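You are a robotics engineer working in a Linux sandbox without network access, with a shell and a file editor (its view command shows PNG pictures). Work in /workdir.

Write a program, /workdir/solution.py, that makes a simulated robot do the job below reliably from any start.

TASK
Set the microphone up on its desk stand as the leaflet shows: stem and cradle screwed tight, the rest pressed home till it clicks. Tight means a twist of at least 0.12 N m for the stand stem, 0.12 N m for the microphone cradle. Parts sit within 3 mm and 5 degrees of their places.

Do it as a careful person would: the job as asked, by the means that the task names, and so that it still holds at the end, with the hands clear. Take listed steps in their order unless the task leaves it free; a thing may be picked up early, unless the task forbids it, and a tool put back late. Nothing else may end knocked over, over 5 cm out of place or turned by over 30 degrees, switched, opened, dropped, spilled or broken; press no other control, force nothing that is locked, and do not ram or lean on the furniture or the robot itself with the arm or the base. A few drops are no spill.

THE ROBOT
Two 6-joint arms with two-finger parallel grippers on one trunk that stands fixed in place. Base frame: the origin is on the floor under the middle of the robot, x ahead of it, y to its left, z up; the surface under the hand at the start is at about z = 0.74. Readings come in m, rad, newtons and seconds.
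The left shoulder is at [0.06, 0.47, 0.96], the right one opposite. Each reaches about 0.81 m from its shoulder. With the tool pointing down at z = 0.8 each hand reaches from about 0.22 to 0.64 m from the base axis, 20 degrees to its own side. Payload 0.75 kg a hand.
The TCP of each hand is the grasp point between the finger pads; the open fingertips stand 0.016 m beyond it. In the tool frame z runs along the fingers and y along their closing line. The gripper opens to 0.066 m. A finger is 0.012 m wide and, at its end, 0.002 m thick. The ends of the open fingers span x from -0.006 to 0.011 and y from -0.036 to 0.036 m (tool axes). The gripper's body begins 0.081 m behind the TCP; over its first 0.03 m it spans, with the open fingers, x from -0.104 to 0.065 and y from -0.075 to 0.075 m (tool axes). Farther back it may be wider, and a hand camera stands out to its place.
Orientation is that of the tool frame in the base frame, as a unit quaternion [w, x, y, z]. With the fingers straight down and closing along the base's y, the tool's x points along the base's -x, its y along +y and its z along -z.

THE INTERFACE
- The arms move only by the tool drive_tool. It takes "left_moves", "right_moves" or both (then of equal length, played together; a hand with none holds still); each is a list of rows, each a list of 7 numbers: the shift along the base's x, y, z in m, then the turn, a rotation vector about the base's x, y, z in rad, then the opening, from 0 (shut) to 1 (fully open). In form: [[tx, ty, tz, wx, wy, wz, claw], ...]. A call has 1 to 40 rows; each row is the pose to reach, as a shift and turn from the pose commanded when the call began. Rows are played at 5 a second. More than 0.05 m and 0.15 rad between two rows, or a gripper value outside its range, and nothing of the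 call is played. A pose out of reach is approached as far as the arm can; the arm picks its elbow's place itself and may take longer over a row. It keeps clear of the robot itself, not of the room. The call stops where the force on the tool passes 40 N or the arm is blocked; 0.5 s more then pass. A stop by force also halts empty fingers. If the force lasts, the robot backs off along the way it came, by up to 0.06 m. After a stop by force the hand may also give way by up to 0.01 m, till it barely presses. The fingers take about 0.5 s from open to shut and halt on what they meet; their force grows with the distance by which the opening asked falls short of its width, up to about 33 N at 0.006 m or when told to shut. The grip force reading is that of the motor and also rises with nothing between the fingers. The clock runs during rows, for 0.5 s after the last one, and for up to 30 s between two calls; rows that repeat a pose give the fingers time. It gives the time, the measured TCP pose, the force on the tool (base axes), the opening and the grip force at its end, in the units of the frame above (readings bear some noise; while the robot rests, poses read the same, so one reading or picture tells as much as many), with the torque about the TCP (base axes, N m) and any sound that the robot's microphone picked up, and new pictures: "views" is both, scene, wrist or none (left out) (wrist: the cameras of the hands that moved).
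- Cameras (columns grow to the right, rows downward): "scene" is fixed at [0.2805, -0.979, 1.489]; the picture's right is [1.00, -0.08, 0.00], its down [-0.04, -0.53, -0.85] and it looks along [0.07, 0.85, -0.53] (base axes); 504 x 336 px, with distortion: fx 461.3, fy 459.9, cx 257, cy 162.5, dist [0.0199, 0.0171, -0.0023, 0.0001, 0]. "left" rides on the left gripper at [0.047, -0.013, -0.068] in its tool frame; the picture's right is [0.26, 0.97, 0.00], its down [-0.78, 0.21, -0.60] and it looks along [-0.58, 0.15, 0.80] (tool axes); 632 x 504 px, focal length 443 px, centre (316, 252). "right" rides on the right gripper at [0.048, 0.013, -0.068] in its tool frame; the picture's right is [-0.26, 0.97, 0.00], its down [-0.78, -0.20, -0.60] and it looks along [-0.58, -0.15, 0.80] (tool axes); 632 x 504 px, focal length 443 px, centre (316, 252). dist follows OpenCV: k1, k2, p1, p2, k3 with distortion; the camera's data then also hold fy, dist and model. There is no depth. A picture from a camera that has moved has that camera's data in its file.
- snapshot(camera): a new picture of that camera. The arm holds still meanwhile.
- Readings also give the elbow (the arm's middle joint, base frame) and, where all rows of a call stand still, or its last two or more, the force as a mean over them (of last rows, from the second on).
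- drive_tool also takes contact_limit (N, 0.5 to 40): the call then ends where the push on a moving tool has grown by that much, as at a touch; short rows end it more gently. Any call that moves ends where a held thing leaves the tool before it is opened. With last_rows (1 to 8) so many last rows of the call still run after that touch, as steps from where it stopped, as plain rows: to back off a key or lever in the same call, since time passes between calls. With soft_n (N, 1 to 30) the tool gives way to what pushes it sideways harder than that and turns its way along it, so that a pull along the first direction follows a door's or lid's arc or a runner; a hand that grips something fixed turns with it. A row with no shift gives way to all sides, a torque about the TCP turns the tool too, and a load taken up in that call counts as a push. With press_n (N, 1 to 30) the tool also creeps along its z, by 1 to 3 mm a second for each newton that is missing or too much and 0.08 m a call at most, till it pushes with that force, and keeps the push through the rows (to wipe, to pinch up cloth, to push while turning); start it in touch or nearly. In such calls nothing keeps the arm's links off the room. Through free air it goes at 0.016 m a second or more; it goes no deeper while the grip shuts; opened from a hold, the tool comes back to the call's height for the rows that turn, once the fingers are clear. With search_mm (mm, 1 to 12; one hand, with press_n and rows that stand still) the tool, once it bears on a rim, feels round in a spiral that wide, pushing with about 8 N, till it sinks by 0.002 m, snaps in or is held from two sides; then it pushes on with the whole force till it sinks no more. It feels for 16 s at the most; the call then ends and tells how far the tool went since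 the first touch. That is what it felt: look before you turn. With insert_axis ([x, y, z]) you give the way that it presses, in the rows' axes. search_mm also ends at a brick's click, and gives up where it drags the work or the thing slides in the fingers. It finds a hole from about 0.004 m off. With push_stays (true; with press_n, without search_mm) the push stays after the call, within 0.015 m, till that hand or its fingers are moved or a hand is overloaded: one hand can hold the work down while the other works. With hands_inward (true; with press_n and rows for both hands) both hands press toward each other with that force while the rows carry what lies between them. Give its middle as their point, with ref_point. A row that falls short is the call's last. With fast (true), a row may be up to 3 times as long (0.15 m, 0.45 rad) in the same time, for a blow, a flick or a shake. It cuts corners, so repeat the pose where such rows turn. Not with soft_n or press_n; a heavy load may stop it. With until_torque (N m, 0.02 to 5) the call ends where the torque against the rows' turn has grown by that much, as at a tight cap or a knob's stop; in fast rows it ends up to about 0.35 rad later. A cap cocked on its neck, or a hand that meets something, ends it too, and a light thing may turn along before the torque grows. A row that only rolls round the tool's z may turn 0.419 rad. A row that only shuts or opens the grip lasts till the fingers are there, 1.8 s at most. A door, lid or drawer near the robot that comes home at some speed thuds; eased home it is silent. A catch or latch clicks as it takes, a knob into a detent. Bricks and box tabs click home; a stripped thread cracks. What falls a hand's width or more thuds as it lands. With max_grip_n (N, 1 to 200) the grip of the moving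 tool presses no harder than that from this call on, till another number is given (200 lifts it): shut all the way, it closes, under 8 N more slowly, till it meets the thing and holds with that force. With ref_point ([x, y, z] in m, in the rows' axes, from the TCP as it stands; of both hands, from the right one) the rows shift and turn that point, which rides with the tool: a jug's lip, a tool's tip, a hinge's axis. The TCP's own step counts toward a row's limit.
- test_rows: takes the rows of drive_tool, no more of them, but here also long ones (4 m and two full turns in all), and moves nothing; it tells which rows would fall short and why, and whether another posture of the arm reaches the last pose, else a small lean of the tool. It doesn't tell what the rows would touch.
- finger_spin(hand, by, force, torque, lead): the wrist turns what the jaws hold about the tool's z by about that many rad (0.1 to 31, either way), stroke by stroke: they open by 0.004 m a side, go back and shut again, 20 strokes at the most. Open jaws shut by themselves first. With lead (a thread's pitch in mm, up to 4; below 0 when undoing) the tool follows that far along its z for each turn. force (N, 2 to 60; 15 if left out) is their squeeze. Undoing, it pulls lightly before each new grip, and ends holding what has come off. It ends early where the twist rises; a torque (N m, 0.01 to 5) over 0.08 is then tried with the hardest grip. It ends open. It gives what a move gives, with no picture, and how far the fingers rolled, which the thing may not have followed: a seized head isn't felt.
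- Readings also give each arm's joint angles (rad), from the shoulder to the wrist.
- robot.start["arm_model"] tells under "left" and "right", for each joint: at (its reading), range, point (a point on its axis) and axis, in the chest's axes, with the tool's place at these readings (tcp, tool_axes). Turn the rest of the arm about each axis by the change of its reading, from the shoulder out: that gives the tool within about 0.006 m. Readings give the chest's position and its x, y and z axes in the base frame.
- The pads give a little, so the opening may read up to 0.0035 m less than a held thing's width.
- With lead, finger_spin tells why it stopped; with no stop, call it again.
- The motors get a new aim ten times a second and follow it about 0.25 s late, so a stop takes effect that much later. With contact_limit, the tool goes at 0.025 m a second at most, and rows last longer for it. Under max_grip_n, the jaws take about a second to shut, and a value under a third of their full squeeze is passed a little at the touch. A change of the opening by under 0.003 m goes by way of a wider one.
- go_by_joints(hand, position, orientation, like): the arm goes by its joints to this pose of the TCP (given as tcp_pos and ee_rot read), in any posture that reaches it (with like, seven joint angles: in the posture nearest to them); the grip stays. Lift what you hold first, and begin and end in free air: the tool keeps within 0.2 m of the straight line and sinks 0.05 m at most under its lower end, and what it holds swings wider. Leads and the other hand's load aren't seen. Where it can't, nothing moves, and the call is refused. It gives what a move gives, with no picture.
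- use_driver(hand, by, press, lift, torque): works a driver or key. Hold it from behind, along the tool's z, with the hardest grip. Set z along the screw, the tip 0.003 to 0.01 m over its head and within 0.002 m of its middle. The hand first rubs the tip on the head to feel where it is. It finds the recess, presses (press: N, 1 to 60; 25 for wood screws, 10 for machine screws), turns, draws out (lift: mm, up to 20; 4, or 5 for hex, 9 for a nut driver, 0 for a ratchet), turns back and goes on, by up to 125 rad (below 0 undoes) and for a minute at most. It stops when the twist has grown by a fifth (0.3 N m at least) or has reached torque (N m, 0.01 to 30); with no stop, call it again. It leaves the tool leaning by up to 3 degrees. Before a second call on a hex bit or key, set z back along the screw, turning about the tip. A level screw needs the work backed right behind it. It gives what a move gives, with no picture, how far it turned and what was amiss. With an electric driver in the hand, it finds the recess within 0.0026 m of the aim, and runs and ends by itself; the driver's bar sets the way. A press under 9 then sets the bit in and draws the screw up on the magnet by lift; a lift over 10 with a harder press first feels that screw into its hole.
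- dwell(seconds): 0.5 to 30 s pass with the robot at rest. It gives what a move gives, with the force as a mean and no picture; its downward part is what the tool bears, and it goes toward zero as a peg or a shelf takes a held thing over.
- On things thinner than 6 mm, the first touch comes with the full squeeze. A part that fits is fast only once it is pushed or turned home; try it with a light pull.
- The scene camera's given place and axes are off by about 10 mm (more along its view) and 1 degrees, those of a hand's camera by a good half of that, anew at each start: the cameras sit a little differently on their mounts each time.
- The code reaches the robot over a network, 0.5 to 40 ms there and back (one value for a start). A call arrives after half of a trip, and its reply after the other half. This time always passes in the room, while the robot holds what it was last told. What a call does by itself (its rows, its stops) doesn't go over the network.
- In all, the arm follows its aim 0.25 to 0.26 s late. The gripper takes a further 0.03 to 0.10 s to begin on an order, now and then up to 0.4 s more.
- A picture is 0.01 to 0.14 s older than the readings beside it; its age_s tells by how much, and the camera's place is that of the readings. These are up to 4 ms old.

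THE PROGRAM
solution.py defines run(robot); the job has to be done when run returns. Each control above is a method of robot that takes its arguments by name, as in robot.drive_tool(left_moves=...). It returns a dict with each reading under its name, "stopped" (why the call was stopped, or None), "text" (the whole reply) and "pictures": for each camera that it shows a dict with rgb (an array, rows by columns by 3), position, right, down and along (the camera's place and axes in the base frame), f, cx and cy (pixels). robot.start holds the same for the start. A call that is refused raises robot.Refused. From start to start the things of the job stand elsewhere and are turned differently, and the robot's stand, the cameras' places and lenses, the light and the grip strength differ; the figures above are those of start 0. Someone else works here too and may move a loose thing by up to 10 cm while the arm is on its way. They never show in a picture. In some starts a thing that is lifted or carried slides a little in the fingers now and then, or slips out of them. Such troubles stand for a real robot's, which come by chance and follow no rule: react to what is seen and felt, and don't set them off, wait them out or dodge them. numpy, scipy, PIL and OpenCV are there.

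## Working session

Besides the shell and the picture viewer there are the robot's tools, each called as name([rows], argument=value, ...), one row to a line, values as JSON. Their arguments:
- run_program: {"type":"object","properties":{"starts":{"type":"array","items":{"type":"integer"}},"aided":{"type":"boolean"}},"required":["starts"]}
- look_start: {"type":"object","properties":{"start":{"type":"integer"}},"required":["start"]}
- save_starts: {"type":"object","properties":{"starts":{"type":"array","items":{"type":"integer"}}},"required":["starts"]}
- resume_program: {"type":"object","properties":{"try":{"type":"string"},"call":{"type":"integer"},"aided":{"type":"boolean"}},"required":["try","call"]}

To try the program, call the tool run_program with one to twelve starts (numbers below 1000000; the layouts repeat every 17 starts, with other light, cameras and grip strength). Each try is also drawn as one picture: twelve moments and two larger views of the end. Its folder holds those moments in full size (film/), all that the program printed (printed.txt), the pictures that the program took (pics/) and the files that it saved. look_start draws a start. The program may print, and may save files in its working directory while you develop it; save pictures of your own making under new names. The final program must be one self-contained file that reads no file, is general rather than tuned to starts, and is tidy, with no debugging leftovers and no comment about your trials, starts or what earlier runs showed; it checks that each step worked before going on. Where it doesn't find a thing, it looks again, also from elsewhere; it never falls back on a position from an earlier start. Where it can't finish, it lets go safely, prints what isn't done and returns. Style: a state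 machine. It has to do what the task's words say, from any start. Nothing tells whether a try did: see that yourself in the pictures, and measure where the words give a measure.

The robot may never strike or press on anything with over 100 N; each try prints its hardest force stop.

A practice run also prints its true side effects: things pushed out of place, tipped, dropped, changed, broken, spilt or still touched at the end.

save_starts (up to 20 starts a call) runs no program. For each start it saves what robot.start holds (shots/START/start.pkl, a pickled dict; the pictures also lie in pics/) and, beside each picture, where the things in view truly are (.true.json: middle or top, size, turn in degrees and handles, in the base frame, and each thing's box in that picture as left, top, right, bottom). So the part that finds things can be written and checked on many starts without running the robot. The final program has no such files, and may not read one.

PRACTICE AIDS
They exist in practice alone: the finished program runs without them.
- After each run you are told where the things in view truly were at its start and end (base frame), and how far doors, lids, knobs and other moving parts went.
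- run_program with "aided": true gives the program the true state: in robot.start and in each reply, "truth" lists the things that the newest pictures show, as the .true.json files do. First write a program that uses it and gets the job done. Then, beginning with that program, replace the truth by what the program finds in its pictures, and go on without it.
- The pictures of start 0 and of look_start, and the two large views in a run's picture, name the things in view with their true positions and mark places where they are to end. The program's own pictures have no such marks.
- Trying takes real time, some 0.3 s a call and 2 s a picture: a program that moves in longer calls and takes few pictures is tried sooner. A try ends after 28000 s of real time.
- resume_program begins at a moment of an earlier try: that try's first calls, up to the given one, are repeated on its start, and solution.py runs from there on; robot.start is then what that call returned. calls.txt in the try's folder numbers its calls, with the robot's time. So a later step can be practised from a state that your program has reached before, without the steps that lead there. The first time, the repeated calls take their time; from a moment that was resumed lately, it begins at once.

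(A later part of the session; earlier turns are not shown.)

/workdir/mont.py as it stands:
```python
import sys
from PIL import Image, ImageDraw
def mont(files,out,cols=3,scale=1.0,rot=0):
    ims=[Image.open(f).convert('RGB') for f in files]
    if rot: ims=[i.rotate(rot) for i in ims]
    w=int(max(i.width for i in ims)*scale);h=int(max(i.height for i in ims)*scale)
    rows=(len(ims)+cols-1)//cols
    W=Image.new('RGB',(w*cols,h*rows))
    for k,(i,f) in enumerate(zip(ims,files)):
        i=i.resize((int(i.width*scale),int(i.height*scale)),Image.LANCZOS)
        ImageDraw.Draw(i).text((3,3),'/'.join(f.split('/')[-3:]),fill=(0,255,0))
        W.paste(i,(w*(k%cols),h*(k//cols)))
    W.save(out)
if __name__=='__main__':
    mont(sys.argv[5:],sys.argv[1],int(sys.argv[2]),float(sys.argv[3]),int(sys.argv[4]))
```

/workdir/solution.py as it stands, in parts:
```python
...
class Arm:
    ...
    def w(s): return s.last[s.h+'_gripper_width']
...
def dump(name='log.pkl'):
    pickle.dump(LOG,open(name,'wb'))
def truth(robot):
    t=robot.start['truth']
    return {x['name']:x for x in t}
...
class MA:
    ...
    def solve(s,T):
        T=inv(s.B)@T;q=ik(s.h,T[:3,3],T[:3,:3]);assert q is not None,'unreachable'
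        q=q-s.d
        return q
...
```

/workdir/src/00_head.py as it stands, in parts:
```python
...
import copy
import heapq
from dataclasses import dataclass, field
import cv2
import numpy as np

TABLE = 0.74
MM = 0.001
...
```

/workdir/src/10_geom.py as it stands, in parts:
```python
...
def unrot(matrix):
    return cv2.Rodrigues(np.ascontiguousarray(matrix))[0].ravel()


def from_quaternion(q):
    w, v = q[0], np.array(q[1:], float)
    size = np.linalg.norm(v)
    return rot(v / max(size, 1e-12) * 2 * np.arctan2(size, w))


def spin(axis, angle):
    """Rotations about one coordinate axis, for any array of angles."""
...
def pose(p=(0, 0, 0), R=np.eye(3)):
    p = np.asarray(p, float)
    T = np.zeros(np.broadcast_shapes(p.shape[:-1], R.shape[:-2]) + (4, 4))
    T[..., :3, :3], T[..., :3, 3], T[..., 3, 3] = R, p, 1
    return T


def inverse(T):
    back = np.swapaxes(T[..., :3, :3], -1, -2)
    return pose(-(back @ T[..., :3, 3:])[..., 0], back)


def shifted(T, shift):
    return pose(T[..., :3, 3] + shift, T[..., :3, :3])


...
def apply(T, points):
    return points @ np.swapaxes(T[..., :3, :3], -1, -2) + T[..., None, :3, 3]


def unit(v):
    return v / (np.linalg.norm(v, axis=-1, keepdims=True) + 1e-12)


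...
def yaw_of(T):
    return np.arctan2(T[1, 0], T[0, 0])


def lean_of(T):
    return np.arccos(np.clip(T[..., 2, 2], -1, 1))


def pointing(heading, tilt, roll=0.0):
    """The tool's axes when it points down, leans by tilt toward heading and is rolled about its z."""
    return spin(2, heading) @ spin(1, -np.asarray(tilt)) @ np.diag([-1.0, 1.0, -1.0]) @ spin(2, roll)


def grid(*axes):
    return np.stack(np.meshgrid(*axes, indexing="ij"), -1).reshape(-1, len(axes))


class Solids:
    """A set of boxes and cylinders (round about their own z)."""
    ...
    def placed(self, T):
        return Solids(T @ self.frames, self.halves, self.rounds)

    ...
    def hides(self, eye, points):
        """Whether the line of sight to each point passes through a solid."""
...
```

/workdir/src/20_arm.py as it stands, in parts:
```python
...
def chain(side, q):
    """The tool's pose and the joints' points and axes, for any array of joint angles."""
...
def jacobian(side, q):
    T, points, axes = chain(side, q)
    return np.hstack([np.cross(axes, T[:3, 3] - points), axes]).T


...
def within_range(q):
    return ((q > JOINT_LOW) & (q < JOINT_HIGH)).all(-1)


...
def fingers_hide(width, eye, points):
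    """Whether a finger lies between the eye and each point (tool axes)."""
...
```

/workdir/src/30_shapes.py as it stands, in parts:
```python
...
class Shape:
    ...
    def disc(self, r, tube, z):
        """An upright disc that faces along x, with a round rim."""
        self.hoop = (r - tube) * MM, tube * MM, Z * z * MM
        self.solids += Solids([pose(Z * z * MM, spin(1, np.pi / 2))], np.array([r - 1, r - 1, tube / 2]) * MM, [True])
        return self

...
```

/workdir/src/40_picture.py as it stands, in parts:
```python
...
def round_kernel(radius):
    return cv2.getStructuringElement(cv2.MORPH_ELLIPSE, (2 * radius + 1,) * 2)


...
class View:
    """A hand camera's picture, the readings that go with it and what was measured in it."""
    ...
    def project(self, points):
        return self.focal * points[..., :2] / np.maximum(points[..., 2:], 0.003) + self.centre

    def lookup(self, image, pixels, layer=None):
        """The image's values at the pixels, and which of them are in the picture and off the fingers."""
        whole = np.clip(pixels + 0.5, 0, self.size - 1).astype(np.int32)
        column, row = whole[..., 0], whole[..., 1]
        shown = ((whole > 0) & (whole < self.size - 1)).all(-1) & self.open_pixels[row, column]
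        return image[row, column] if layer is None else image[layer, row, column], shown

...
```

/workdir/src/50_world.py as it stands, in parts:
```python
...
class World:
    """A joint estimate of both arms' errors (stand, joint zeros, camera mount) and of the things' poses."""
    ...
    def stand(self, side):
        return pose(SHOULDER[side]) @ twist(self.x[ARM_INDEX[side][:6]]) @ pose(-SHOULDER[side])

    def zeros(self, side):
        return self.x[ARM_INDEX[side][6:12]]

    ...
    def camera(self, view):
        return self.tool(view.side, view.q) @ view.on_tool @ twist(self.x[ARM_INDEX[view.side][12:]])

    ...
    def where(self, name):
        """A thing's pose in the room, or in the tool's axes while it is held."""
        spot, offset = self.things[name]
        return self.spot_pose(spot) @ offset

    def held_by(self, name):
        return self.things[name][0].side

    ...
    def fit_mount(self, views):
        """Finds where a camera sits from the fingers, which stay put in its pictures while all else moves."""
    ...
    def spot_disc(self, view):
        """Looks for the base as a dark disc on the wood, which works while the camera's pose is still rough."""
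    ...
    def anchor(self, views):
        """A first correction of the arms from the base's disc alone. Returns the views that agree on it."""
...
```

```bash
cd /workdir/src
cat > 60_room.py <<'E'
# ---------------------------------------------------------------- keeping clear of things

FINGER_BALLS = np.array([[1, 1, 12.5, 2.5], [7, 1, 12.5, 2.5], [-1, 3.5, 5, 4], [7, 3.5, 5, 4],
                         [-3, 6, -6, 6], [8, 6, -6, 6], [-6, 10.5, -22, 9], [8, 10.5, -22, 9],
                         [-9, 15, -40, 13], [9, 15, -40, 13], [-10, 14, -62, 14], [10, 14, -62, 14]]) * MM
BODY_BALLS = np.array([[x, y, -96, 16] for x in (-14, 14) for y in (-62, -38, -13, 13, 38, 62)]
                      + [[-83, 0, -105, 32], [-45, 0, -115, 26], [52, 0, -77, 22], [38, 0, -102, 20],
                         [0, 0, -128, 36], [0, 0, -165, 34], [0, 0, -200, 34]]) * MM
LOAD_BALLS = {
    "stem": [[0, 0, 12, 15], [0, 0, 35, 10], [0, 0, 55, 10], [0, 0, 73, 9]],
    "cradle": [[0, 0, 11, 13], [0, 0, 31, 25]],
    "body": [[0, 0, z, 16] for z in (14, 36, 58, 80, 104)],
    "grille": [[0, 0, 17, 20], [0, 0, 34, 19]],
    "shield": ([[0, 0, 14, 7], [0, 0, 33, 11], [0, 0, 54, 11]] + [[0, 0, z, 6] for z in range(75, 170, 15)]
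               + [[0, 34 * np.cos(a), 209 + 34 * np.sin(a), 9] for a in np.arange(14) * np.pi / 7]),
}
CLUTTER_CORNER, CLUTTER_STEP, CLUTTER_CELLS = np.array([0.1, -0.7, TABLE + 0.005]), 0.01, (80, 141, 34)


class Room:
    """Distances from an arm to the table, the job's things, the other arm and whatever else stands about."""

    def __init__(self, world):
        self.world, self.hands, self.clutter = world, {}, None
        self.random = np.random.default_rng(1)

    def map_clutter(self, views):
        """Counts as taken all space up to 0.18 m over the table through which no view saw bare wood."""
        world = self.world
        cells = CLUTTER_CORNER + CLUTTER_STEP * grid(*map(np.arange, CLUTTER_CELLS[:2] + (18,)))
        free = np.zeros(len(cells), bool)
        for view in views:
            near = apply(inverse(world.camera(view)), cells)
            bare = cv2.morphologyEx(np.uint8(view.wood()), cv2.MORPH_OPEN, round_kernel(4)) > 0
            wood, shown = view.lookup(bare, view.project(near))
            free |= wood & shown & (near[:, 2] > 0.05)
        free |= world.solids().distance(cells) < 0.03
        free |= np.abs(cells - [0.15, 0, TABLE])[:, 0] < 0.1
        taken = np.zeros(CLUTTER_CELLS, bool)
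        taken[..., :18] = np.cumsum(free.reshape(CLUTTER_CELLS[:2] + (18,)), 2) == 0
        taken = ndimage.binary_opening(taken, np.ones((2, 2, 1)))
        self.clutter = (ndimage.distance_transform_edt(~taken) - ndimage.distance_transform_edt(taken)) * CLUTTER_STEP

    def other_arm(self, side):
        solids = Solids()
        for hand in self.hands.values():
            if hand.side != side:
                T, points, _ = chain(hand.side, hand.q + self.world.zeros(hand.side))
                middle, along = (points[2] + points[4]) / 2, unit(points[4] - points[2])
                forearm = pose(middle, rot(unit(np.cross(Z, along)) * np.arccos(along[2])))
                solids = Solids([T @ pose((-0.02, 0, -0.1)), T @ pose((0, 0, -0.1)), forearm],
                                [(0.09, 0.075, 0.04), (0.05, 0.05, 0.12), (0.04, 0.04, 0.18)], [False, True, True])
        return solids

    def clearance(self, side, Q, width, load=None, touching=(), extra=Solids()):
        """The least distance to any obstacle in each posture.

        load is a held thing's name and its pose in the tool's axes. The fingers' ends and the load may
        come near the things named in touching, and the load near the table if "table" is among them.
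        """
        world = self.world
        good = within_range(Q)
        out = np.full(len(Q), -1.0)
        if not good.any():
            return out
        T, points, _ = chain(side, Q[good] + world.zeros(side))
        finger = FINGER_BALLS + [0, width / 2, 0, 0]
        balls = np.vstack([finger, finger * [1, -1, 1, 1], BODY_BALLS])
        is_load = np.zeros(len(balls), bool)
        if load:
            held = np.array(LOAD_BALLS[load[0]]) * MM
            balls = np.vstack([balls, np.c_[apply(load[1], held[:, :3]), held[:, 3]]])
            is_load = np.arange(len(balls)) >= len(is_load)
        forearm = points[:, 4:5] + np.linspace(0.15, 1, 6)[:, None] * (points[:, 2:3] - points[:, 4:5])
        centres = apply(world.stand(side), np.concatenate([apply(T, balls[:, :3]), forearm], 1))
        radii, is_load = np.r_[balls[:, 3], [0.036] * 6], np.r_[is_load, [False] * 6]
        may_touch = is_load | np.r_[balls[:, 2] > -0.05, [False] * 6]
        distance = centres[..., 2] - TABLE
        if "table" in touching:
            distance[:, is_load] = 1
        away = [*touching, load and load[0]]
        touched = [name for name in world.things if name not in touching or name == away[-1]]
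        for solids, which in ((world.solids(away) + self.other_arm(side) + extra, slice(None)),
                              (world.solids(touched), ~may_touch)):
            some = centres[:, which]
            distance[:, which] = np.minimum(distance[:, which], solids.distance(some.reshape(-1, 3)).reshape(some.shape[:2]))
        if self.clutter is None:
            other = np.maximum(centres[..., 2] - (TABLE + 0.26), 0.15 - centres[..., 0])
        else:
            index = np.moveaxis((centres - CLUTTER_CORNER) / CLUTTER_STEP, -1, 0)
            other = ndimage.map_coordinates(self.clutter, index, order=1, mode="nearest")
            other += np.maximum(index[2] - CLUTTER_CELLS[2], 0) * CLUTTER_STEP + 0.01 * may_touch
        out[good] = (np.minimum(distance, other) - radii).min(1)
        return out

    def route(self, side, start, goal, width, load=None, touching=()):
        """Postures between which straight moves of the joints are clear, or None. A load stays about as it leans."""
        world = self.world
        ends = np.array([np.clip(start, JOINT_LOW + 1e-3, JOINT_HIGH - 1e-3), goal])
        tools = world.tool(side, ends)
        at_ends = self.clearance(side, ends, width, load, touching)

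        def passable(Q):
            T = world.tool(side, Q)
            gone = np.linalg.norm(T[:, None, :3, 3] - tools[:, :3, 3], axis=2)
            needed = np.minimum(0.018, (at_ends - 0.002 + 0.15 * gone).min(1))
            good = self.clearance(side, Q, width, load, touching) >= needed
            return good & (lean_of(T @ load[1]) < lean_of(tools @ load[1]).max() + 0.3) if load else good

        def between(a, b):
            return np.linspace(a, b, 3 + int(np.abs(b - a) @ [0.6, 0.6, 0.45, 0.2, 0.2, 0.1] / 0.015))

        if passable(between(*ends)).all():
            return ends
        for count in (150, 500):
            along = np.clip(self.random.uniform(-0.3, 1.3, (count, 1)), 0, 1)
            Q = ends[0] + along * (ends[1] - ends[0])
            T = world.tool(side, Q)
            reach = self.random.uniform(0.02, 0.25, (count, 1))
            shift = reach * unit(self.random.normal(size=(count, 3)) * 0.6 + Z * 0.8
                                 + 0.5 * unit(SHOULDER[side] - T[:, :3, 3]) - 0.5 * T[:, :3, 2])
            turn = spin(2, self.random.normal(size=count) * reach[:, 0] * 2)
            Q = world.joints(side, pose(T[:, :3, 3] + shift, turn @ T[:, :3, :3]), Q)
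            Q = Q[within_range(Q)]
            nodes = np.vstack([ends, Q[passable(Q)][:120]])
            cost = np.linalg.norm((nodes[:, None] - nodes) * [0.6, 0.6, 0.45, 0.2, 0.2, 0.1], axis=2) + 0.03
            checked = set()
            for _ in range(250):
                length, before = csgraph.dijkstra(cost, indices=0, return_predecessors=True)
                if not np.isfinite(length[1]):
                    break
                path = [1]
                while path[0]:
                    path.insert(0, before[path[0]])
                for a, b in zip(path, path[1:]):
                    if (a, b) not in checked and not passable(between(nodes[a], nodes[b])).all():
                        cost[a, b] = cost[b, a] = 0
                        break
                    checked.add((a, b))
                else:
                    return nodes[path]
        return None
E
cat > 70_hand.py <<'E'
# ---------------------------------------------------------------- moving one hand

STIFFNESS = np.array([43, 265, 227, 10.4, 37, 10.4])
PLAY = np.array([2.5, 3.5, 7.2, 3.2, 3.0, 2.7]) * 0.001
SAG = np.array([0, 0.039, 0.023, 0.03, 0.03, 0])


class Trouble(Exception):
    """A step could not be carried out."""


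class Missing(Trouble):
    """A thing is not where it was believed to be."""

    def __init__(self, name):
        super().__init__(f"the {name} is not where it was")
        self.name = name


class Hand:
    """One arm. Its aim is kept ahead of the wanted posture by the sag and the friction of each joint."""

    def __init__(self, robot, side, world, room):
        self.robot, self.side, self.world, self.room = robot, side, world, room
        room.hands[side] = self
        self.read(robot.start)
        self.claw = min(1.0, self.width / FULL_OPENING)
        self.lead, self.unsure = self.slack(self.q)[0], np.ones(6, bool)

    def read(self, reply):
        side = self.side
        q = np.delete(reply[f"{side}_joint angles"], 2) * JOINT_SIGN[side]
        T = chain(side, q)[0]
        error = np.r_[reply[f"{side}_tcp_pos"] - T[:3, 3],
                      unrot(from_quaternion(reply[f"{side}_ee_rot"]) @ T[:3, :3].T)]
        weight = np.array([3, 3, 3, 1, 1, 1])
        J = jacobian(side, q) * weight[:, None]
        self.q = q + np.linalg.solve(J.T @ J + np.eye(6), J.T @ (weight * error))
        self.width = reply[f"{side}_gripper_width"]
        self.force = np.array(reply[f"{side}_wrist_force"])
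        self.twist = -np.array(reply[f"{side}_wrist_torque"]) @ T[:3, 2]

    @property
    def tool(self):
        return self.world.tool(self.side, self.q)

    @property
    def load(self):
        held = [name for name in self.world.things if self.world.held_by(name) == self.side]
        return (held[0], self.world.where(held[0])) if held else None

    def joints(self, T, near=None):
        return self.world.joints(self.side, T, self.q if near is None else near)

    def slack(self, q):
        """The lead that each joint needs against gravity, and against its friction."""
        T, points, axes = chain(self.side, q)
        sag = SAG * np.cross(axes, (T[:3, 3] + points[4]) / 2 - points)[:, 2]
        return sag, PLAY + np.abs(sag) * [0, 0.5, 0, 0, 0, 0]

    def drive(self, aims, claws=None, **options):
        """Plays joint aims as rows from the present aim."""
        start, rows = chain(self.side, self.q + self.lead)[0], []
        for T, claw in zip(chain(self.side, np.array(aims))[0], claws or [self.claw] * len(aims)):
            rows.append([*(T[:3, 3] - start[:3, 3]), *unrot(T[:3, :3] @ start[:3, :3].T), claw])
        reply = self.robot.drive_tool(**{f"{self.side}_moves": np.array(rows).tolist()}, **options)
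        self.read(reply)
        self.claw, self.lead = rows[-1][6], aims[-1] - self.q
        if reply["stopped"] or "press_n" in options:
            self.lead = np.zeros(6) if "now the measured one" in reply["text"] else self.slack(self.q)[0]
            self.unsure[:] = True
        return reply

    def follow(self, Q, push=0.0, hold=0, **options):
        """Moves through postures. push is a downward force to be added at each of them."""
        start, last, aims = self.q, self.q.copy(), []
        extra, way = self.lead - self.slack(self.q)[0], np.zeros(6)
        for q in Q:
            sag, play = self.slack(q)
            moving = np.abs(q - last) > 0.0012
            way[moving], last[moving] = np.sign(q - last)[moving], q[moving]
            extra = np.where(way != 0, play * way, extra)
            if push:
                bend = -push * jacobian(self.side, q)[2] / STIFFNESS
                extra[:5] = (bend + np.clip(2 * bend, -play, play))[:5]
            aims.append(q + sag + extra)
        reply = self.drive(aims + aims[-1:] * hold, **options)
        if not (push or reply["stopped"]):
            sag, play = self.slack(self.q)
            moved = (np.abs(self.q - start) > 0.004) & (way != 0)
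            self.lead += moved * np.where(self.unsure, 1, 0.4) * (sag + play * way - self.lead)
            self.lead = np.clip(self.lead, sag - play - 0.003, sag + play + 0.003)
            self.unsure &= ~moved
        return reply

    def line(self, T, step=0.012):
        """The postures on a straight line to a tool pose."""
        start, Q = self.tool, [self.q]
        shift, turn = T[:3, 3] - start[:3, 3], unrot(T[:3, :3] @ start[:3, :3].T)
        count = 1 + int(max(np.linalg.norm(shift) / step, np.linalg.norm(turn) / 0.1))
        for part in np.arange(1, count + 1) / count:
            Q.append(self.joints(pose(start[:3, 3] + part * shift, rot(part * turn) @ start[:3, :3]), Q[-1]))
        if not np.isfinite(Q).all() or count > 38:
            raise Trouble(f"the {self.side} hand cannot go straight there")
        return Q[1:]

    def move(self, T, step=0.012, **options):
        return self.expect_free(self.follow(self.line(T, step), **options))

    def settle(self, T, point=(0, 0, 0), within=0.7 * MM, step=0.012):
        """Goes straight to a pose and corrects until a point of the tool is within reach of its place."""
        for attempt in range(4):
            error = apply(self.tool, np.array([point]))[0] - apply(T, np.array([point]))[0]
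            turned = np.linalg.norm(unrot(self.tool[:3, :3] @ T[:3, :3].T))
            if np.linalg.norm(error * [1, 1, 0.4]) < within * (1 + attempt / 4) and turned < 0.015:
                return
            self.move(T, step)

    def expect_free(self, reply):
        if reply["stopped"]:
            raise Trouble(f"the {self.side} hand was stopped: {reply['stopped']}")
        return reply

    def travel(self, goal, touching=()):
        """Goes to a posture by a clear route."""
        for _ in range(3):
            load = self.load
            route = self.room.route(self.side, self.q, goal, self.width, load, touching)
            if route is None:
                raise Trouble(f"no clear route for the {self.side} hand")
            Q = []
            for a, b in zip(route, route[1:]):
                T = chain(self.side, np.linspace(a, b, 21))[0]
                pace = max(np.linalg.norm(np.diff(T[:, :3, 3], axis=0), axis=1).max() / (0.025 if load else 0.036),
                           max(np.linalg.norm(unrot(u[:3, :3] @ v[:3, :3].T)) for u, v in zip(T, T[1:])) / 0.115,
                           np.abs(b - a).max() / 20 / 0.13)
                speed = np.minimum(1, np.arange(1, int(20 * pace) + 5) / 3)
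                speed = np.minimum(speed, speed[::-1])
                Q += list(a + (np.cumsum(speed) / speed.sum())[:, None] * (b - a))
            for part in np.array_split(Q, 1 + len(Q) // 40):
                self.expect_free(self.follow(part))
            if np.abs(self.q - goal).max() < 0.15:
                return
            if np.abs(self.q - goal)[3] > 1.5:
                self.untangle()
        raise Trouble(f"the {self.side} arm does not take the posture asked")

    def untangle(self):
        """Turns a wrist that has flipped over back, high above the table."""
        self.move(shifted(self.tool, Z * np.clip(TABLE + 0.35 - self.tool[2, 3], 0, 0.2)))

    def grip(self, width):
        """Opens or shuts the fingers to a width; 0 grips with full force."""
        self.claw = min(1.0, width / FULL_OPENING)
        return self.drive([self.q + self.lead] * 2)

    def view(self):
        shot = self.robot.snapshot(camera=self.side)["pictures"][self.side]
        return self.world.add(View(self.side, shot, self.q, self.width))

    def sees(self, tools, points):
        """Which points of the room the camera would see from each tool pose, past the fingers and the load."""
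        mount, model = self.world.mount(self.side), self.world.views[0]
        on_tool = apply(inverse(tools), points).reshape(-1, 3)
        near = apply(inverse(mount), on_tool)
        seen = (np.abs(model.project(near) - model.centre) < model.size / 2 - 15).all(1) & (near[:, 2] > 0.04)
        seen &= ~fingers_hide(self.width - 0.004, mount[:3, 3], on_tool)
        if self.load:
            seen &= ~SHAPES[self.load[0]].solids.placed(self.load[1]).hides(mount[:3, 3], on_tool)
        return seen.reshape(len(tools), -1)
E
sed -i 's/^import heapq$//; s/^import numpy as np$/import numpy as np\nfrom scipy import ndimage\nfrom scipy.sparse import csgraph/' 00_head.py; sed -i '/^import copy$/{n;/^$/d}' 00_head.py; cat 00_head.py
cat > 80_job.py <<'E'
# ---------------------------------------------------------------- finding the things

PARTS = ("stem", "cradle", "body", "grille", "shield")
WORK_MIDDLE = np.array([0.46, 0.0, TABLE])
WORK_SPAN = (0.24, 0.32)


class Scout:
    """Chooses where to look from, and finds the things."""

    def __init__(self, world, room, hands):
        self.world, self.room, self.hands = world, room, hands
        self.random = np.random.default_rng(2)

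    def park(self, hand):
        side = np.sign(SHOULDER[hand.side][1])
        goal = hand.joints(pose((0.27, 0.47 * side, TABLE + 0.37), pointing(0, 0.1)), np.zeros(6))
        if np.abs(goal - hand.q).max() > 0.1:
            hand.travel(goal)

    def use(self, hand):
        """Gets the other hand out of the way."""
        for other in self.hands.values():
            if other is not hand:
                self.park(other)
        return hand

    def overviews(self, hand, aim, ranges, count=1500):
        """Clear postures from which the camera looks down at about the aim."""
        toward = aim - SHOULDER[hand.side]
        heading = np.arctan2(toward[1], toward[0]) + self.random.uniform(-1.3, 1.3, count)
        along = pointing(heading, self.random.uniform(0.25, 1.05, count))[..., 2]
        R = pointing(heading, np.arccos(-along[:, 2]), self.random.uniform(-1.1, 1.1, count))
        R = R @ spin(2, yaw_of(self.world.mount(hand.side)))
        distance = self.random.uniform(*ranges, (count, 1))
        eyes = aim + self.random.normal(size=(count, 3)) * [0.2, 0.2, 0] * distance - along * distance
        Q = hand.joints(pose(eyes, R) @ inverse(self.world.mount(hand.side)), np.zeros(6))
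        Q = Q[within_range(Q) & (Q[:, 4] > 0.35) & (np.abs(Q[:, 3]) < 1.3) & (Q[:, 2] > 0.55)]
        return Q[self.room.clearance(hand.side, Q, hand.width, hand.load) > 0.025]

    def tour(self, hand, aim, cells, seen, count, ranges):
        """Takes pictures of the aim from unlike postures, covering the cells that were seen least."""
        Q = self.overviews(hand, aim, ranges)
        if not len(Q):
            return []
        tools = self.world.tool(hand.side, Q)
        covered = hand.sees(tools, cells)
        centred = hand.sees(tools, aim + grid([-0.05, 0.05], [-0.05, 0.05], [0.01])).mean(1)
        views, weight = [], [2, 2, 1.5, 1.5, 1.5, 0.7]
        for _ in range(count):
            earlier = np.array([view.q for view in self.world.views[-20:] if view.side == hand.side] + [hand.q])
            unlike = np.linalg.norm((Q[:, None] - earlier) * weight, axis=2)
            gain = covered @ 0.5 ** seen / (0.5 ** seen).sum()
            best = np.argmax(2 * gain + 0.5 * np.minimum(unlike.min(1), 1.6) - 0.12 * unlike[:, -1] + 2 * centred)
            hand.travel(Q[best])
            views.append(hand.view())
            seen += covered[best]
        return views

    def survey(self):
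        """Looks the table over with both hands, corrects the arms' readings and finds the things."""
        world = self.world
        aim, views, seen = WORK_MIDDLE, [], 0
        offsets = grid(*(np.linspace(-s, s, 9) for s in WORK_SPAN), [0.03])
        seen = np.zeros(len(offsets))
        for hand in self.hands.values():
            self.use(hand).grip(FULL_OPENING)
            own = []
            for count in (2, 5):
                own += self.tour(hand, aim, aim * [0, 1, 0] + WORK_MIDDLE + offsets, seen, count, (0.34, 0.52))
                discs = [(world.camera(view) @ disc.T)[:3, 3] for view in views + own if (disc := world.spot_disc(view))]
                aim = np.r_[np.median(discs, 0)[:2], TABLE] if discs else aim
            if not world.fit_mount(own):
                raise Trouble(f"the {hand.side} camera does not show its fingers")
            views += own
        agreed = world.anchor(views)
        if min(sum(view.side == side for view in agreed) for side in self.hands) < 4:
            raise Missing("base")
        return views
E
cat > ../dev/harness.py <<'E'


import pickle, time
np.set_printoptions(precision=4, suppress=True, linewidth=170)
class Spy:
    def __init__(s,robot): s.r=robot;s.start=robot.start;s.Refused=robot.Refused;s.n=0;s.log=[];s.truth={}
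    def __getattr__(s,name):
        f=getattr(s.r,name)
        def call(**k):
            r=f(**k);s.n+=1
            for t in r.get('truth') or []: s.truth[t['name']]=t
            s.log.append((name,k,{a:b for a,b in r.items() if a!='pictures'}));return r
        return call
def freeze(world):
    import zlib
    V=[dict(side=v.side,q=v.q,width=v.width,on_tool=v.on_tool,rgb=np.asarray(v.rgb).astype(np.uint8),focal=v.focal) for v in world.views]
    return V
E
cat > ../dev/r1.py <<'E'
def run(robot):
    robot=Spy(robot);w=World();room=Room(w);hands={s:Hand(robot,s,w,room) for s in('right','left')}
    for s,h in hands.items(): w.add(View(s,robot.start['pictures'][s],h.q,h.width))
    sc=Scout(w,room,hands);t=time.process_time()
    try:
        V=sc.survey();print('views',len(V),[round(x.misfit) for v in V for x in v.sightings.values()],w.where('base')[:3,3])
    except Trouble as e: print('TROUBLE',e)
    print(robot.n,'calls',time.process_time()-t,robot.log[-2][2]['clock'])
    pickle.dump(dict(views=freeze(w),log=robot.log,start={k:v for k,v in robot.start.items() if k!='pictures'}),open('state.pkl','wb'))
E
cd ..; cat src/*.py dev/harness.py dev/r1.py > solution.py; python -c "import solution"
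```

```text
"""Sets the microphone up on its desk stand: stem, cradle, body, grille and pop shield, in that order.

The hand cameras find the parts by their outlines. The same pictures correct the arms' readings, and
every grasp and every joint is preceded by a close look. A state machine (class Job) runs the steps,
checks each one and goes back a step when a check fails.
"""
import copy
from dataclasses import dataclass, field

import cv2
import numpy as np
from scipy import ndimage
from scipy.sparse import csgraph

TABLE = 0.74
MM = 0.001
X, Y, Z = np.eye(3)
```

run_program(starts=[0,6], aided=true)

```text
start 0: the program crashed; ended at 12 s after 5 calls; force stops 0; side effects: none; picture: runs/026_start0/film.png
truly, at the start (base frame, m): stand stem middle [0.481, 0.239, 0.78], turned -10.0 degrees; microphone cradle middle [0.312, -0.148, 0.763], turned 145.0 degrees; microphone body middle [0.344, -0.064, 0.799], turned 163.0 degrees; mesh grille middle [0.54, 0.062, 0.766], turned -33.0 degrees; pop shield middle [0.413, 0.164, 0.869], turned -58.0 degrees; shield holder middle [0.413, 0.164, 0.752], turned -58.0 degrees; new valve middle [0.45, 0.32, 0.791], turned -90.0 degrees; thumb nut middle [0.456, 0.427, 0.892], turned -90.0 degrees; stand base middle [0.44, 0.022, 0.758], turned -90.0 degrees; cassette album middle [0.435, -0.335, 0.774], turned -22.0 degrees; valve holder middle [0.45, 0.32, 0.751], turned -90.0 degrees; brown mailer left inner wall middle [0.265, -0.373, 0.741], turned to 0.0 degrees (shut 90.0, open 0.0); valve guard middle [0.456, 0.495, 0.859], turned -90.0 degrees; milky valve middle [0.456, 0.469, 0.828], turned -90.0 degrees; preamp gain knob middle [0.413, 0.431, 0.764], turned to -140.0 degrees (shut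 -140.0, open 140.0); brown mailer left wall top middle [0.265, -0.413, 0.741], turned to 0.0 degrees (shut 90.0, open 0.0)
truly, at the end (base frame, m): stand stem middle [0.481, 0.239, 0.78], turned -10.0 degrees; microphone cradle middle [0.312, -0.148, 0.763], turned 145.0 degrees; microphone body middle [0.344, -0.064, 0.799], turned 163.0 degrees; mesh grille middle [0.54, 0.062, 0.766], turned -33.0 degrees; pop shield middle [0.413, 0.164, 0.869], turned -58.0 degrees; thumb nut middle [0.456, 0.427, 0.892], turned -90.0 degrees; thumb nut middle [0.456, 0.563, 0.892], turned -90.0 degrees; valve guard middle [0.456, 0.495, 0.859], turned -90.0 degrees; milky valve middle [0.456, 0.469, 0.828], turned -90.0 degrees; preamp gain knob middle [0.413, 0.431, 0.764], turned to -140.0 degrees (shut -140.0, open 140.0); new valve middle [0.45, 0.32, 0.791], turned -90.0 degrees; valve preamp middle [0.48, 0.495, 0.817], turned -90.0 degrees; valve holder middle [0.45, 0.32, 0.751], turned -90.0 degrees
truly, parts that move: brown mailer left inner wall turns from 90 (shut) to 0 (open) degrees: 0 at the start, 0 to 0 on the way, 0 at the end; preamp gain knob turns from -140 (shut) to 140 (open) degrees: -140 at the start, -140 to -140 on the way, -140 at the end; brown mailer left wall top turns from 90 (shut) to 0 (open) degrees: 0 at the start, 0 to 0 on the way, 0 at the end
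TROUBLE the right hand was stopped: stopped in row 10 (right hand): the arm was blocked (forearm on the robot's body); the commanded pose is now the measured one
Traceback (most recent call last):
  File "solution.py", line 1159, in run
    print(robot.n,'calls',time.process_time()-t,robot.log[-2][2]['clock'])
                                                ~~~~~~~~~~~~~~~~^^^^^^^^^
KeyError: 'clock'

start 6: the program ran to its end; ended at 62 s after 32 calls; force stops 0; side effects: none; picture: runs/026_start6/film.png
truly, at the start (base frame, m): stand stem middle [0.535, 0.212, 0.78], turned -17.0 degrees; microphone cradle middle [0.588, -0.049, 0.763], turned 168.0 degrees; microphone body middle [0.625, -0.136, 0.799], turned 174.0 degrees; mesh grille middle [0.328, -0.178, 0.766], turned -19.0 degrees; pop shield middle [0.468, 0.143, 0.869], turned -70.0 degrees; thumb nut middle [0.456, 0.513, 0.892], turned -90.0 degrees; stand base middle [0.44, -0.028, 0.758], turned -90.0 degrees; valve guard middle [0.456, 0.445, 0.859], turned -90.0 degrees; valve middle [0.456, 0.471, 0.828], turned -90.0 degrees; scrap tray middle [0.47, 0.625, 0.754], turned -88.0 degrees; cassette album middle [0.435, -0.385, 0.774], turned -22.0 degrees; milky valve middle [0.456, 0.419, 0.828], turned -90.0 degrees; thumb nut middle [0.456, 0.377, 0.892], turned -90.0 degrees; brown mailer left inner wall middle [0.265, -0.423, 0.741], turned to 0.0 degrees (shut 90.0, open 0.0); valve preamp middle [0.48, 0.445, 0.817], turned -90.0 degrees; shield holder middle [0.468, 0.143, 0.752], turned -70.0 degrees
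truly, at the end (base frame, m): stand stem middle [0.535, 0.212, 0.78], turned -17.0 degrees; microphone cradle middle [0.588, -0.049, 0.763], turned 168.0 degrees; microphone body middle [0.625, -0.136, 0.799], turned 174.0 degrees; mesh grille middle [0.328, -0.178, 0.766], turned -19.0 degrees; pop shield middle [0.468, 0.143, 0.869], turned -70.0 degrees; brown mailer left wall top middle [0.265, -0.463, 0.741], turned to 0.0 degrees (shut 90.0, open 0.0); brown mailer left outer wall middle [0.265, -0.504, 0.741], turned to -0.0 degrees (shut 90.0, open 0.0); brown mailer left inner wall middle [0.265, -0.423, 0.741], turned to 0.0 degrees (shut 90.0, open 0.0); brown mailer left back ear middle [0.358, -0.52, 0.741], turned to 0.0 degrees (shut 90.0, open 0.0); cassette album middle [0.435, -0.385, 0.774], turned -22.0 degrees; brown mailer middle [0.265, -0.63, 0.741], turned -90.0 degrees; thumb nut middle [0.456, 0.377, 0.892], turned -90.0 degrees; brown mailer back wall middle [0.359, -0.63, 0.741], turned to -0.0 degrees (shut 90.0, open 0.0); brown mailer left lid wing middle [0.451, -0.525, 0.741], turned to 0.0 degrees (shut 90.0, open 0.0); new valve middle [0.45, 0.27, 0.791], turned -90.0 degrees; preamp gain knob middle [0.413, 0.381, 0.764], turned to -140.0 degrees (shut -140.0, open 140.0)
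truly, parts that move: brown mailer left inner wall turns from 90 (shut) to 0 (open) degrees: 0 at the start, 0 to 0 on the way, 0 at the end; preamp gain knob turns from -140 (shut) to 140 (open) degrees: -140 at the start, -140 to -140 on the way, -140 at the end; brown mailer left wall top turns from 90 (shut) to 0 (open) degrees: 0 at the start, 0 to 0 on the way, 0 at the end; brown mailer left outer wall turns from 90 (shut) to 0 (open) degrees: -0 at the start, -0 to -0 on the way, -0 at the end; brown mailer left back ear turns from 90 (shut) to 0 (open) degrees: 0 at the start, 0 to 0 on the way, 0 at the end; brown mailer back wall turns from 90 (shut) to 0 (open) degrees: -0 at the start, -0 to -0 on the way, -0 at the end; brown mailer left lid wing turns from 90 (shut) to 0 (open) degrees: 0 at the start, 0 to 0 on the way, 0 at the end; brown mailer lid turns from 90 (shut) to 0 (open) degrees: -0 at the start, -0 to -0 on the way, -0 at the end
views 14 [516, 615, 12, 538, 5, 13, 8, 9, 14, 4, 16, 6, 4, 11] [ 0.438  -0.0207  0.74  ]
32 calls 3.509460433 62.3
```

View /workdir/runs/026_start0/film.png

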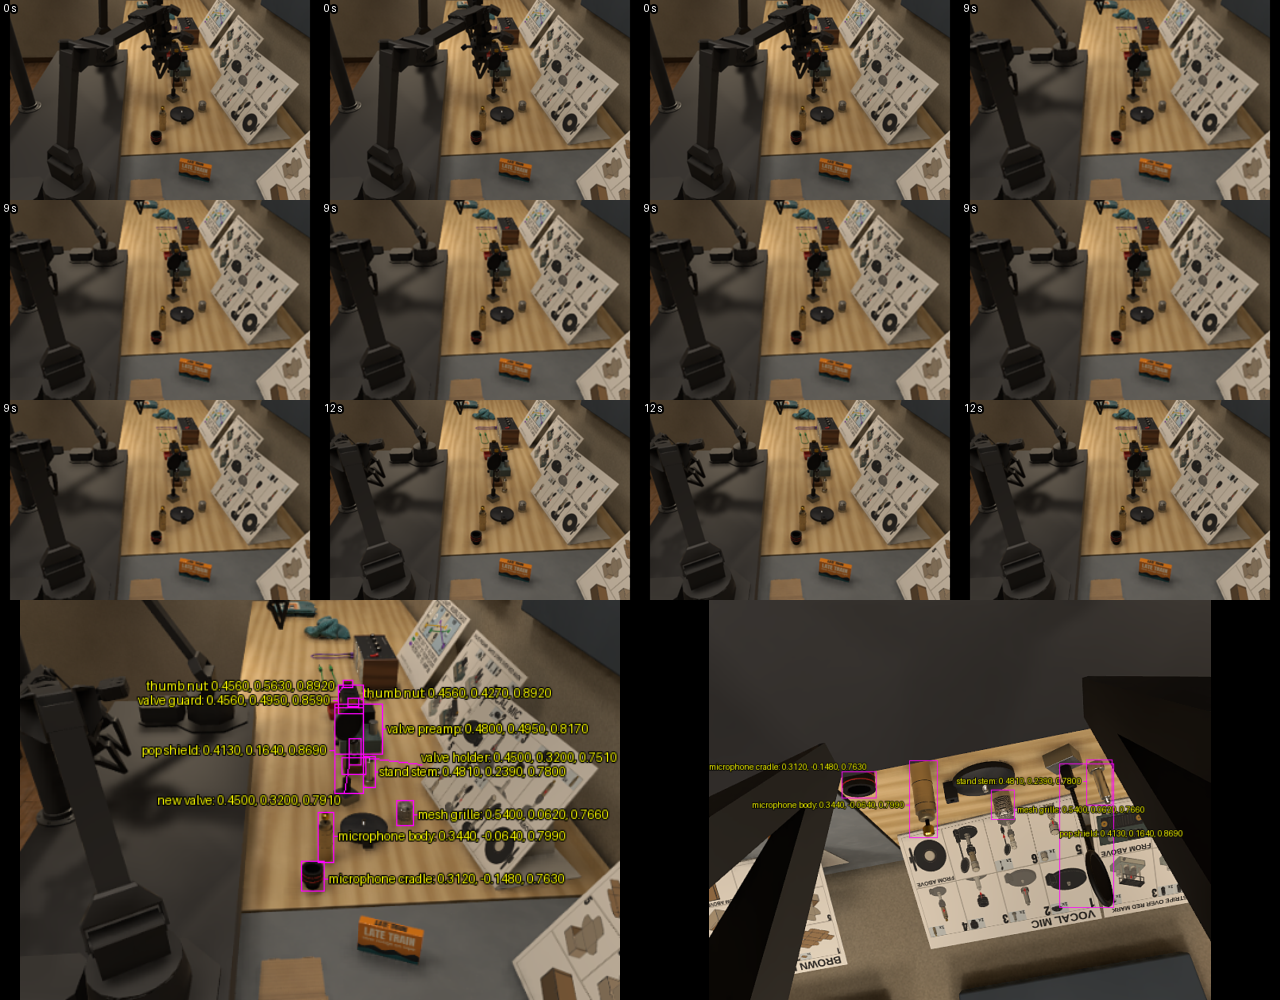

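```bash
cd /workdir; wc -l src/*; cut -c1-250 runs/026_start0/calls.txt; python mont.py m1.png 5 0.5 180 $(ls runs/026_start6/pics/*_{right,left}.png | sort | tail -14); python - <<'E'
import pickle
d=pickle.load(open('runs/026_start6/state.pkl','rb'))
for n,k,r in d['log']:
    if n=='snapshot': print(k,[t['centre'] for t in r['truth'] if t['name']=='stand base'])
    else: print(n,[(a,len(b)) for a,b in k.items()],r['clock'],r['left_joint angles' if 'left_moves' in k else 'right_joint angles'],r['stopped'])
E
```

```text
   17 src/00_head.py
  125 src/10_geom.py
   72 src/20_arm.py
  110 src/30_shapes.py
  156 src/40_picture.py
  263 src/50_world.py
  142 src/60_room.py
  170 src/70_hand.py
   79 src/80_job.py
 1134 total
1 3.6 s drive_tool
2 4.5 s drive_tool
3 8.9 s drive_tool
4 8.9 s snapshot
5 11.7 s drive_tool
drive_tool [('left_moves', 12)] 3.0 [0.003, -0.546, 0.0, 1.915, -0.002, 1.672, 0.0] None
drive_tool [('right_moves', 2)] 3.9 [0.888, 0.185, 0.0, 1.41, 0.002, 1.56, 0.883] None
drive_tool [('right_moves', 18)] 8.0 [2.028, 0.229, 0.0, 1.576, -0.244, 1.712, 1.274] None
{'camera': 'right'} []
drive_tool [('right_moves', 8)] 10.2 [1.871, 0.747, 0.0, 0.946, -0.321, 1.955, 1.133] None
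{'camera': 'right'} []
drive_tool [('right_moves', 18)] 14.5 [1.78, -0.019, 0.0, 1.826, -0.513, 0.983, 2.396] None
{'camera': 'right'} []
drive_tool [('right_moves', 22)] 19.4 [1.946, -0.141, 0.0, 2.037, -0.429, 1.676, 0.607] None
{'camera': 'right'} []
drive_tool [('right_moves', 21)] 24.2 [2.567, -0.771, 0.0, 2.353, -0.574, 1.347, 2.768] None
{'camera': 'right'} []
drive_tool [('right_moves', 9)] 26.5 [1.819, -0.667, 0.0, 2.335, -0.518, 0.894, 2.531] None
{'camera': 'right'} []
drive_tool [('right_moves', 13)] 29.7 [1.99, 0.541, 0.0, 1.262, -0.853, 1.157, 2.899] None
{'camera': 'right'} []
drive_tool [('right_moves', 36)] 38.0 [0.007, -0.55, 0.0, 1.911, -0.003, 1.672, 0.007] None
drive_tool [('left_moves', 2)] 39.0 [0.005, -0.552, 0.0, 1.922, -0.002, 1.674, 0.0] None
drive_tool [('left_moves', 17)] 42.9 [0.852, -0.023, 0.0, 1.529, -0.133, 1.616, -0.735] None
{'camera': 'left'} []
drive_tool [('left_moves', 18)] 47.0 [1.904, -0.609, 0.0, 2.279, -0.237, 1.592, 1.114] None
{'camera': 'left'} []
drive_tool [('left_moves', 7)] 49.5 [1.963, -0.147, 0.0, 2.105, -0.428, 1.395, 0.944] None
{'camera': 'left'} []
drive_tool [('left_moves', 10)] 52.1 [1.681, 0.401, 0.0, 1.415, -0.291, 1.7, 1.234] None
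{'camera': 'left'} [[0.44, -0.028, 0.758]]
drive_tool [('left_moves', 13)] 55.2 [1.824, 0.297, 0.0, 1.593, -0.592, 0.969, 2.15] None
{'camera': 'left'} []
drive_tool [('left_moves', 10)] 57.8 [2.25, -0.274, 0.0, 2.121, -0.642, 0.986, 2.686] None
{'camera': 'left'} []
drive_tool [('left_moves', 20)] 62.3 [1.567, -0.604, 0.0, 2.241, -0.094, 1.328, 0.496] None
{'camera': 'left'} []
```

View /workdir/m1.png

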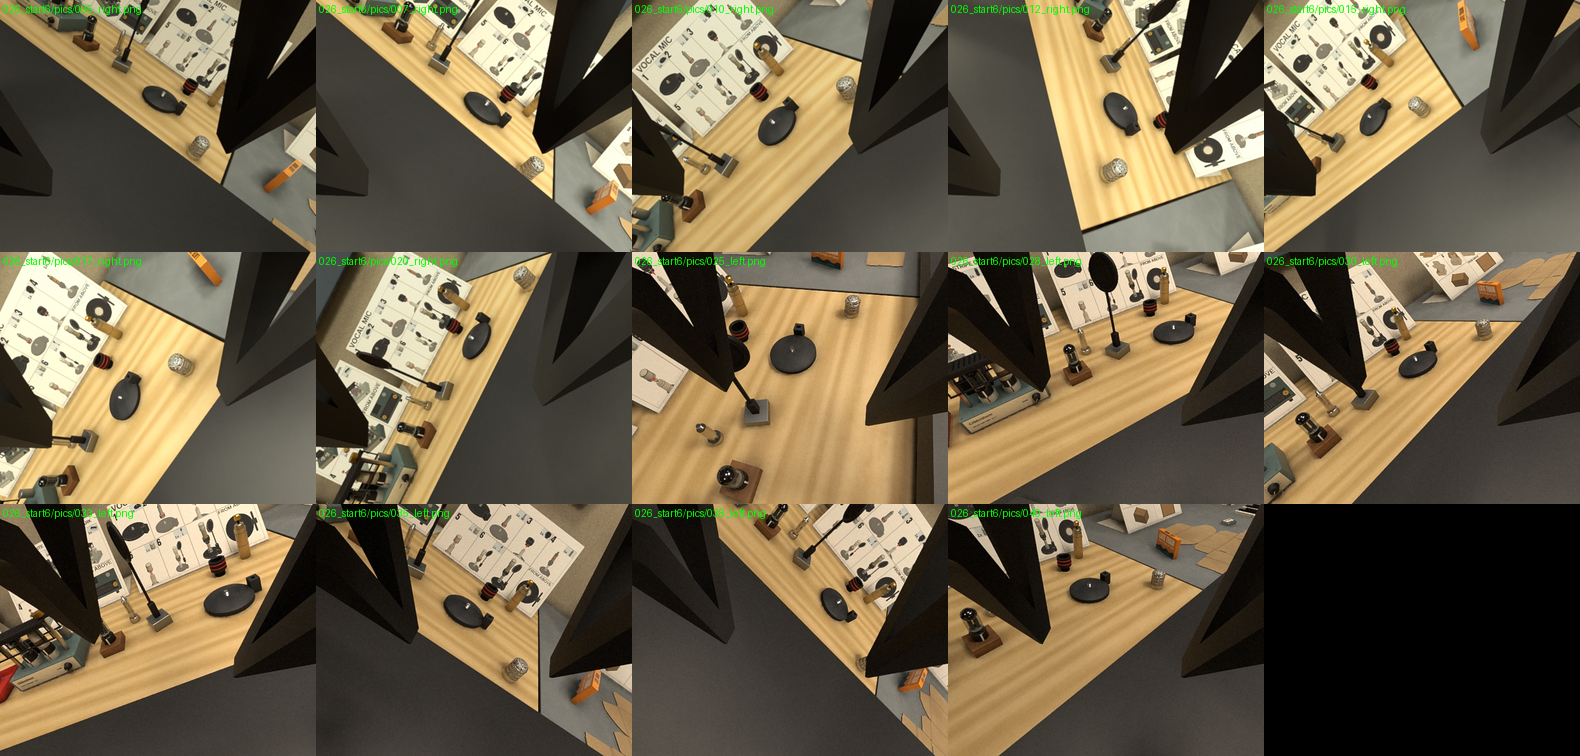

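```bash
cd /workdir/dev; cat >> lib.py <<'E'
def thaw(run):
    d=pickle.load(open(run+'/state.pkl','rb'));V=[]
    for r in d['views']:
        v=View.__new__(View);v.__dict__.update(r);v.size=np.array([632,504]);v.centre=np.array([315.5,251.5]);v.sightings,v.block,v.maps={},None,{};v.open_pixels=np.ones((504,632),bool);V.append(v)
    return V,d
E
cat > v3.py <<'E'
from lib import *
V,d=thaw('../runs/026_start6');w=World();V=V[2:9]+V[10:17]
for v in V:w.add(v)
for h in SHOULDER: print(w.fit_mount([v for v in V if v.side==h]),w.x[ARM_INDEX[h][12:]])
ok=w.anchor(V);print(len(ok),[round(x.misfit) for v in V for x in v.sightings.values()])
S=np.zeros((60,50))
for v in V[7:]:
  b=inverse(w.camera(v));wd=v.wood().astype(float)
  for i in range(60):
    for j in range(50):
        P=np.c_[np.full(20,.1+i*.003),np.linspace(-.2,.2,20),np.full(20,.74+j*.003)]
        a,s=v.lookup(wd,v.project(apply(b,P+[.003,0,0])));c,t=v.lookup(wd,v.project(apply(b,P-[.003,0,0])));S[i,j]+=((a-c)*s*t).sum()
i,j=np.unravel_index(S.argmax(),S.shape);print(.1+i*.003,.74+j*.003,S.max())
E
export OMP_NUM_THREADS=1 OPENBLAS_NUM_THREADS=1; python v3.py; cd ..; python mont.py m1.png 2 1.6 0 runs/026_start0/film/$(ls runs/026_start0/film | sed -n 4p) runs/026_start0/film/$(ls runs/026_start0/film | sed -n 12p)
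```

```text
True [ 0.0019 -0.0024 -0.0109  0.0086  0.0101 -0.0011]
True [-0.0064  0.0009  0.0097  0.0088  0.0022 -0.0074]
13 [933, 9, 8, 6, 8, 13, 8, 10, 13, 3, 16, 5, 4, 11]
0.175 0.827 68.0
```

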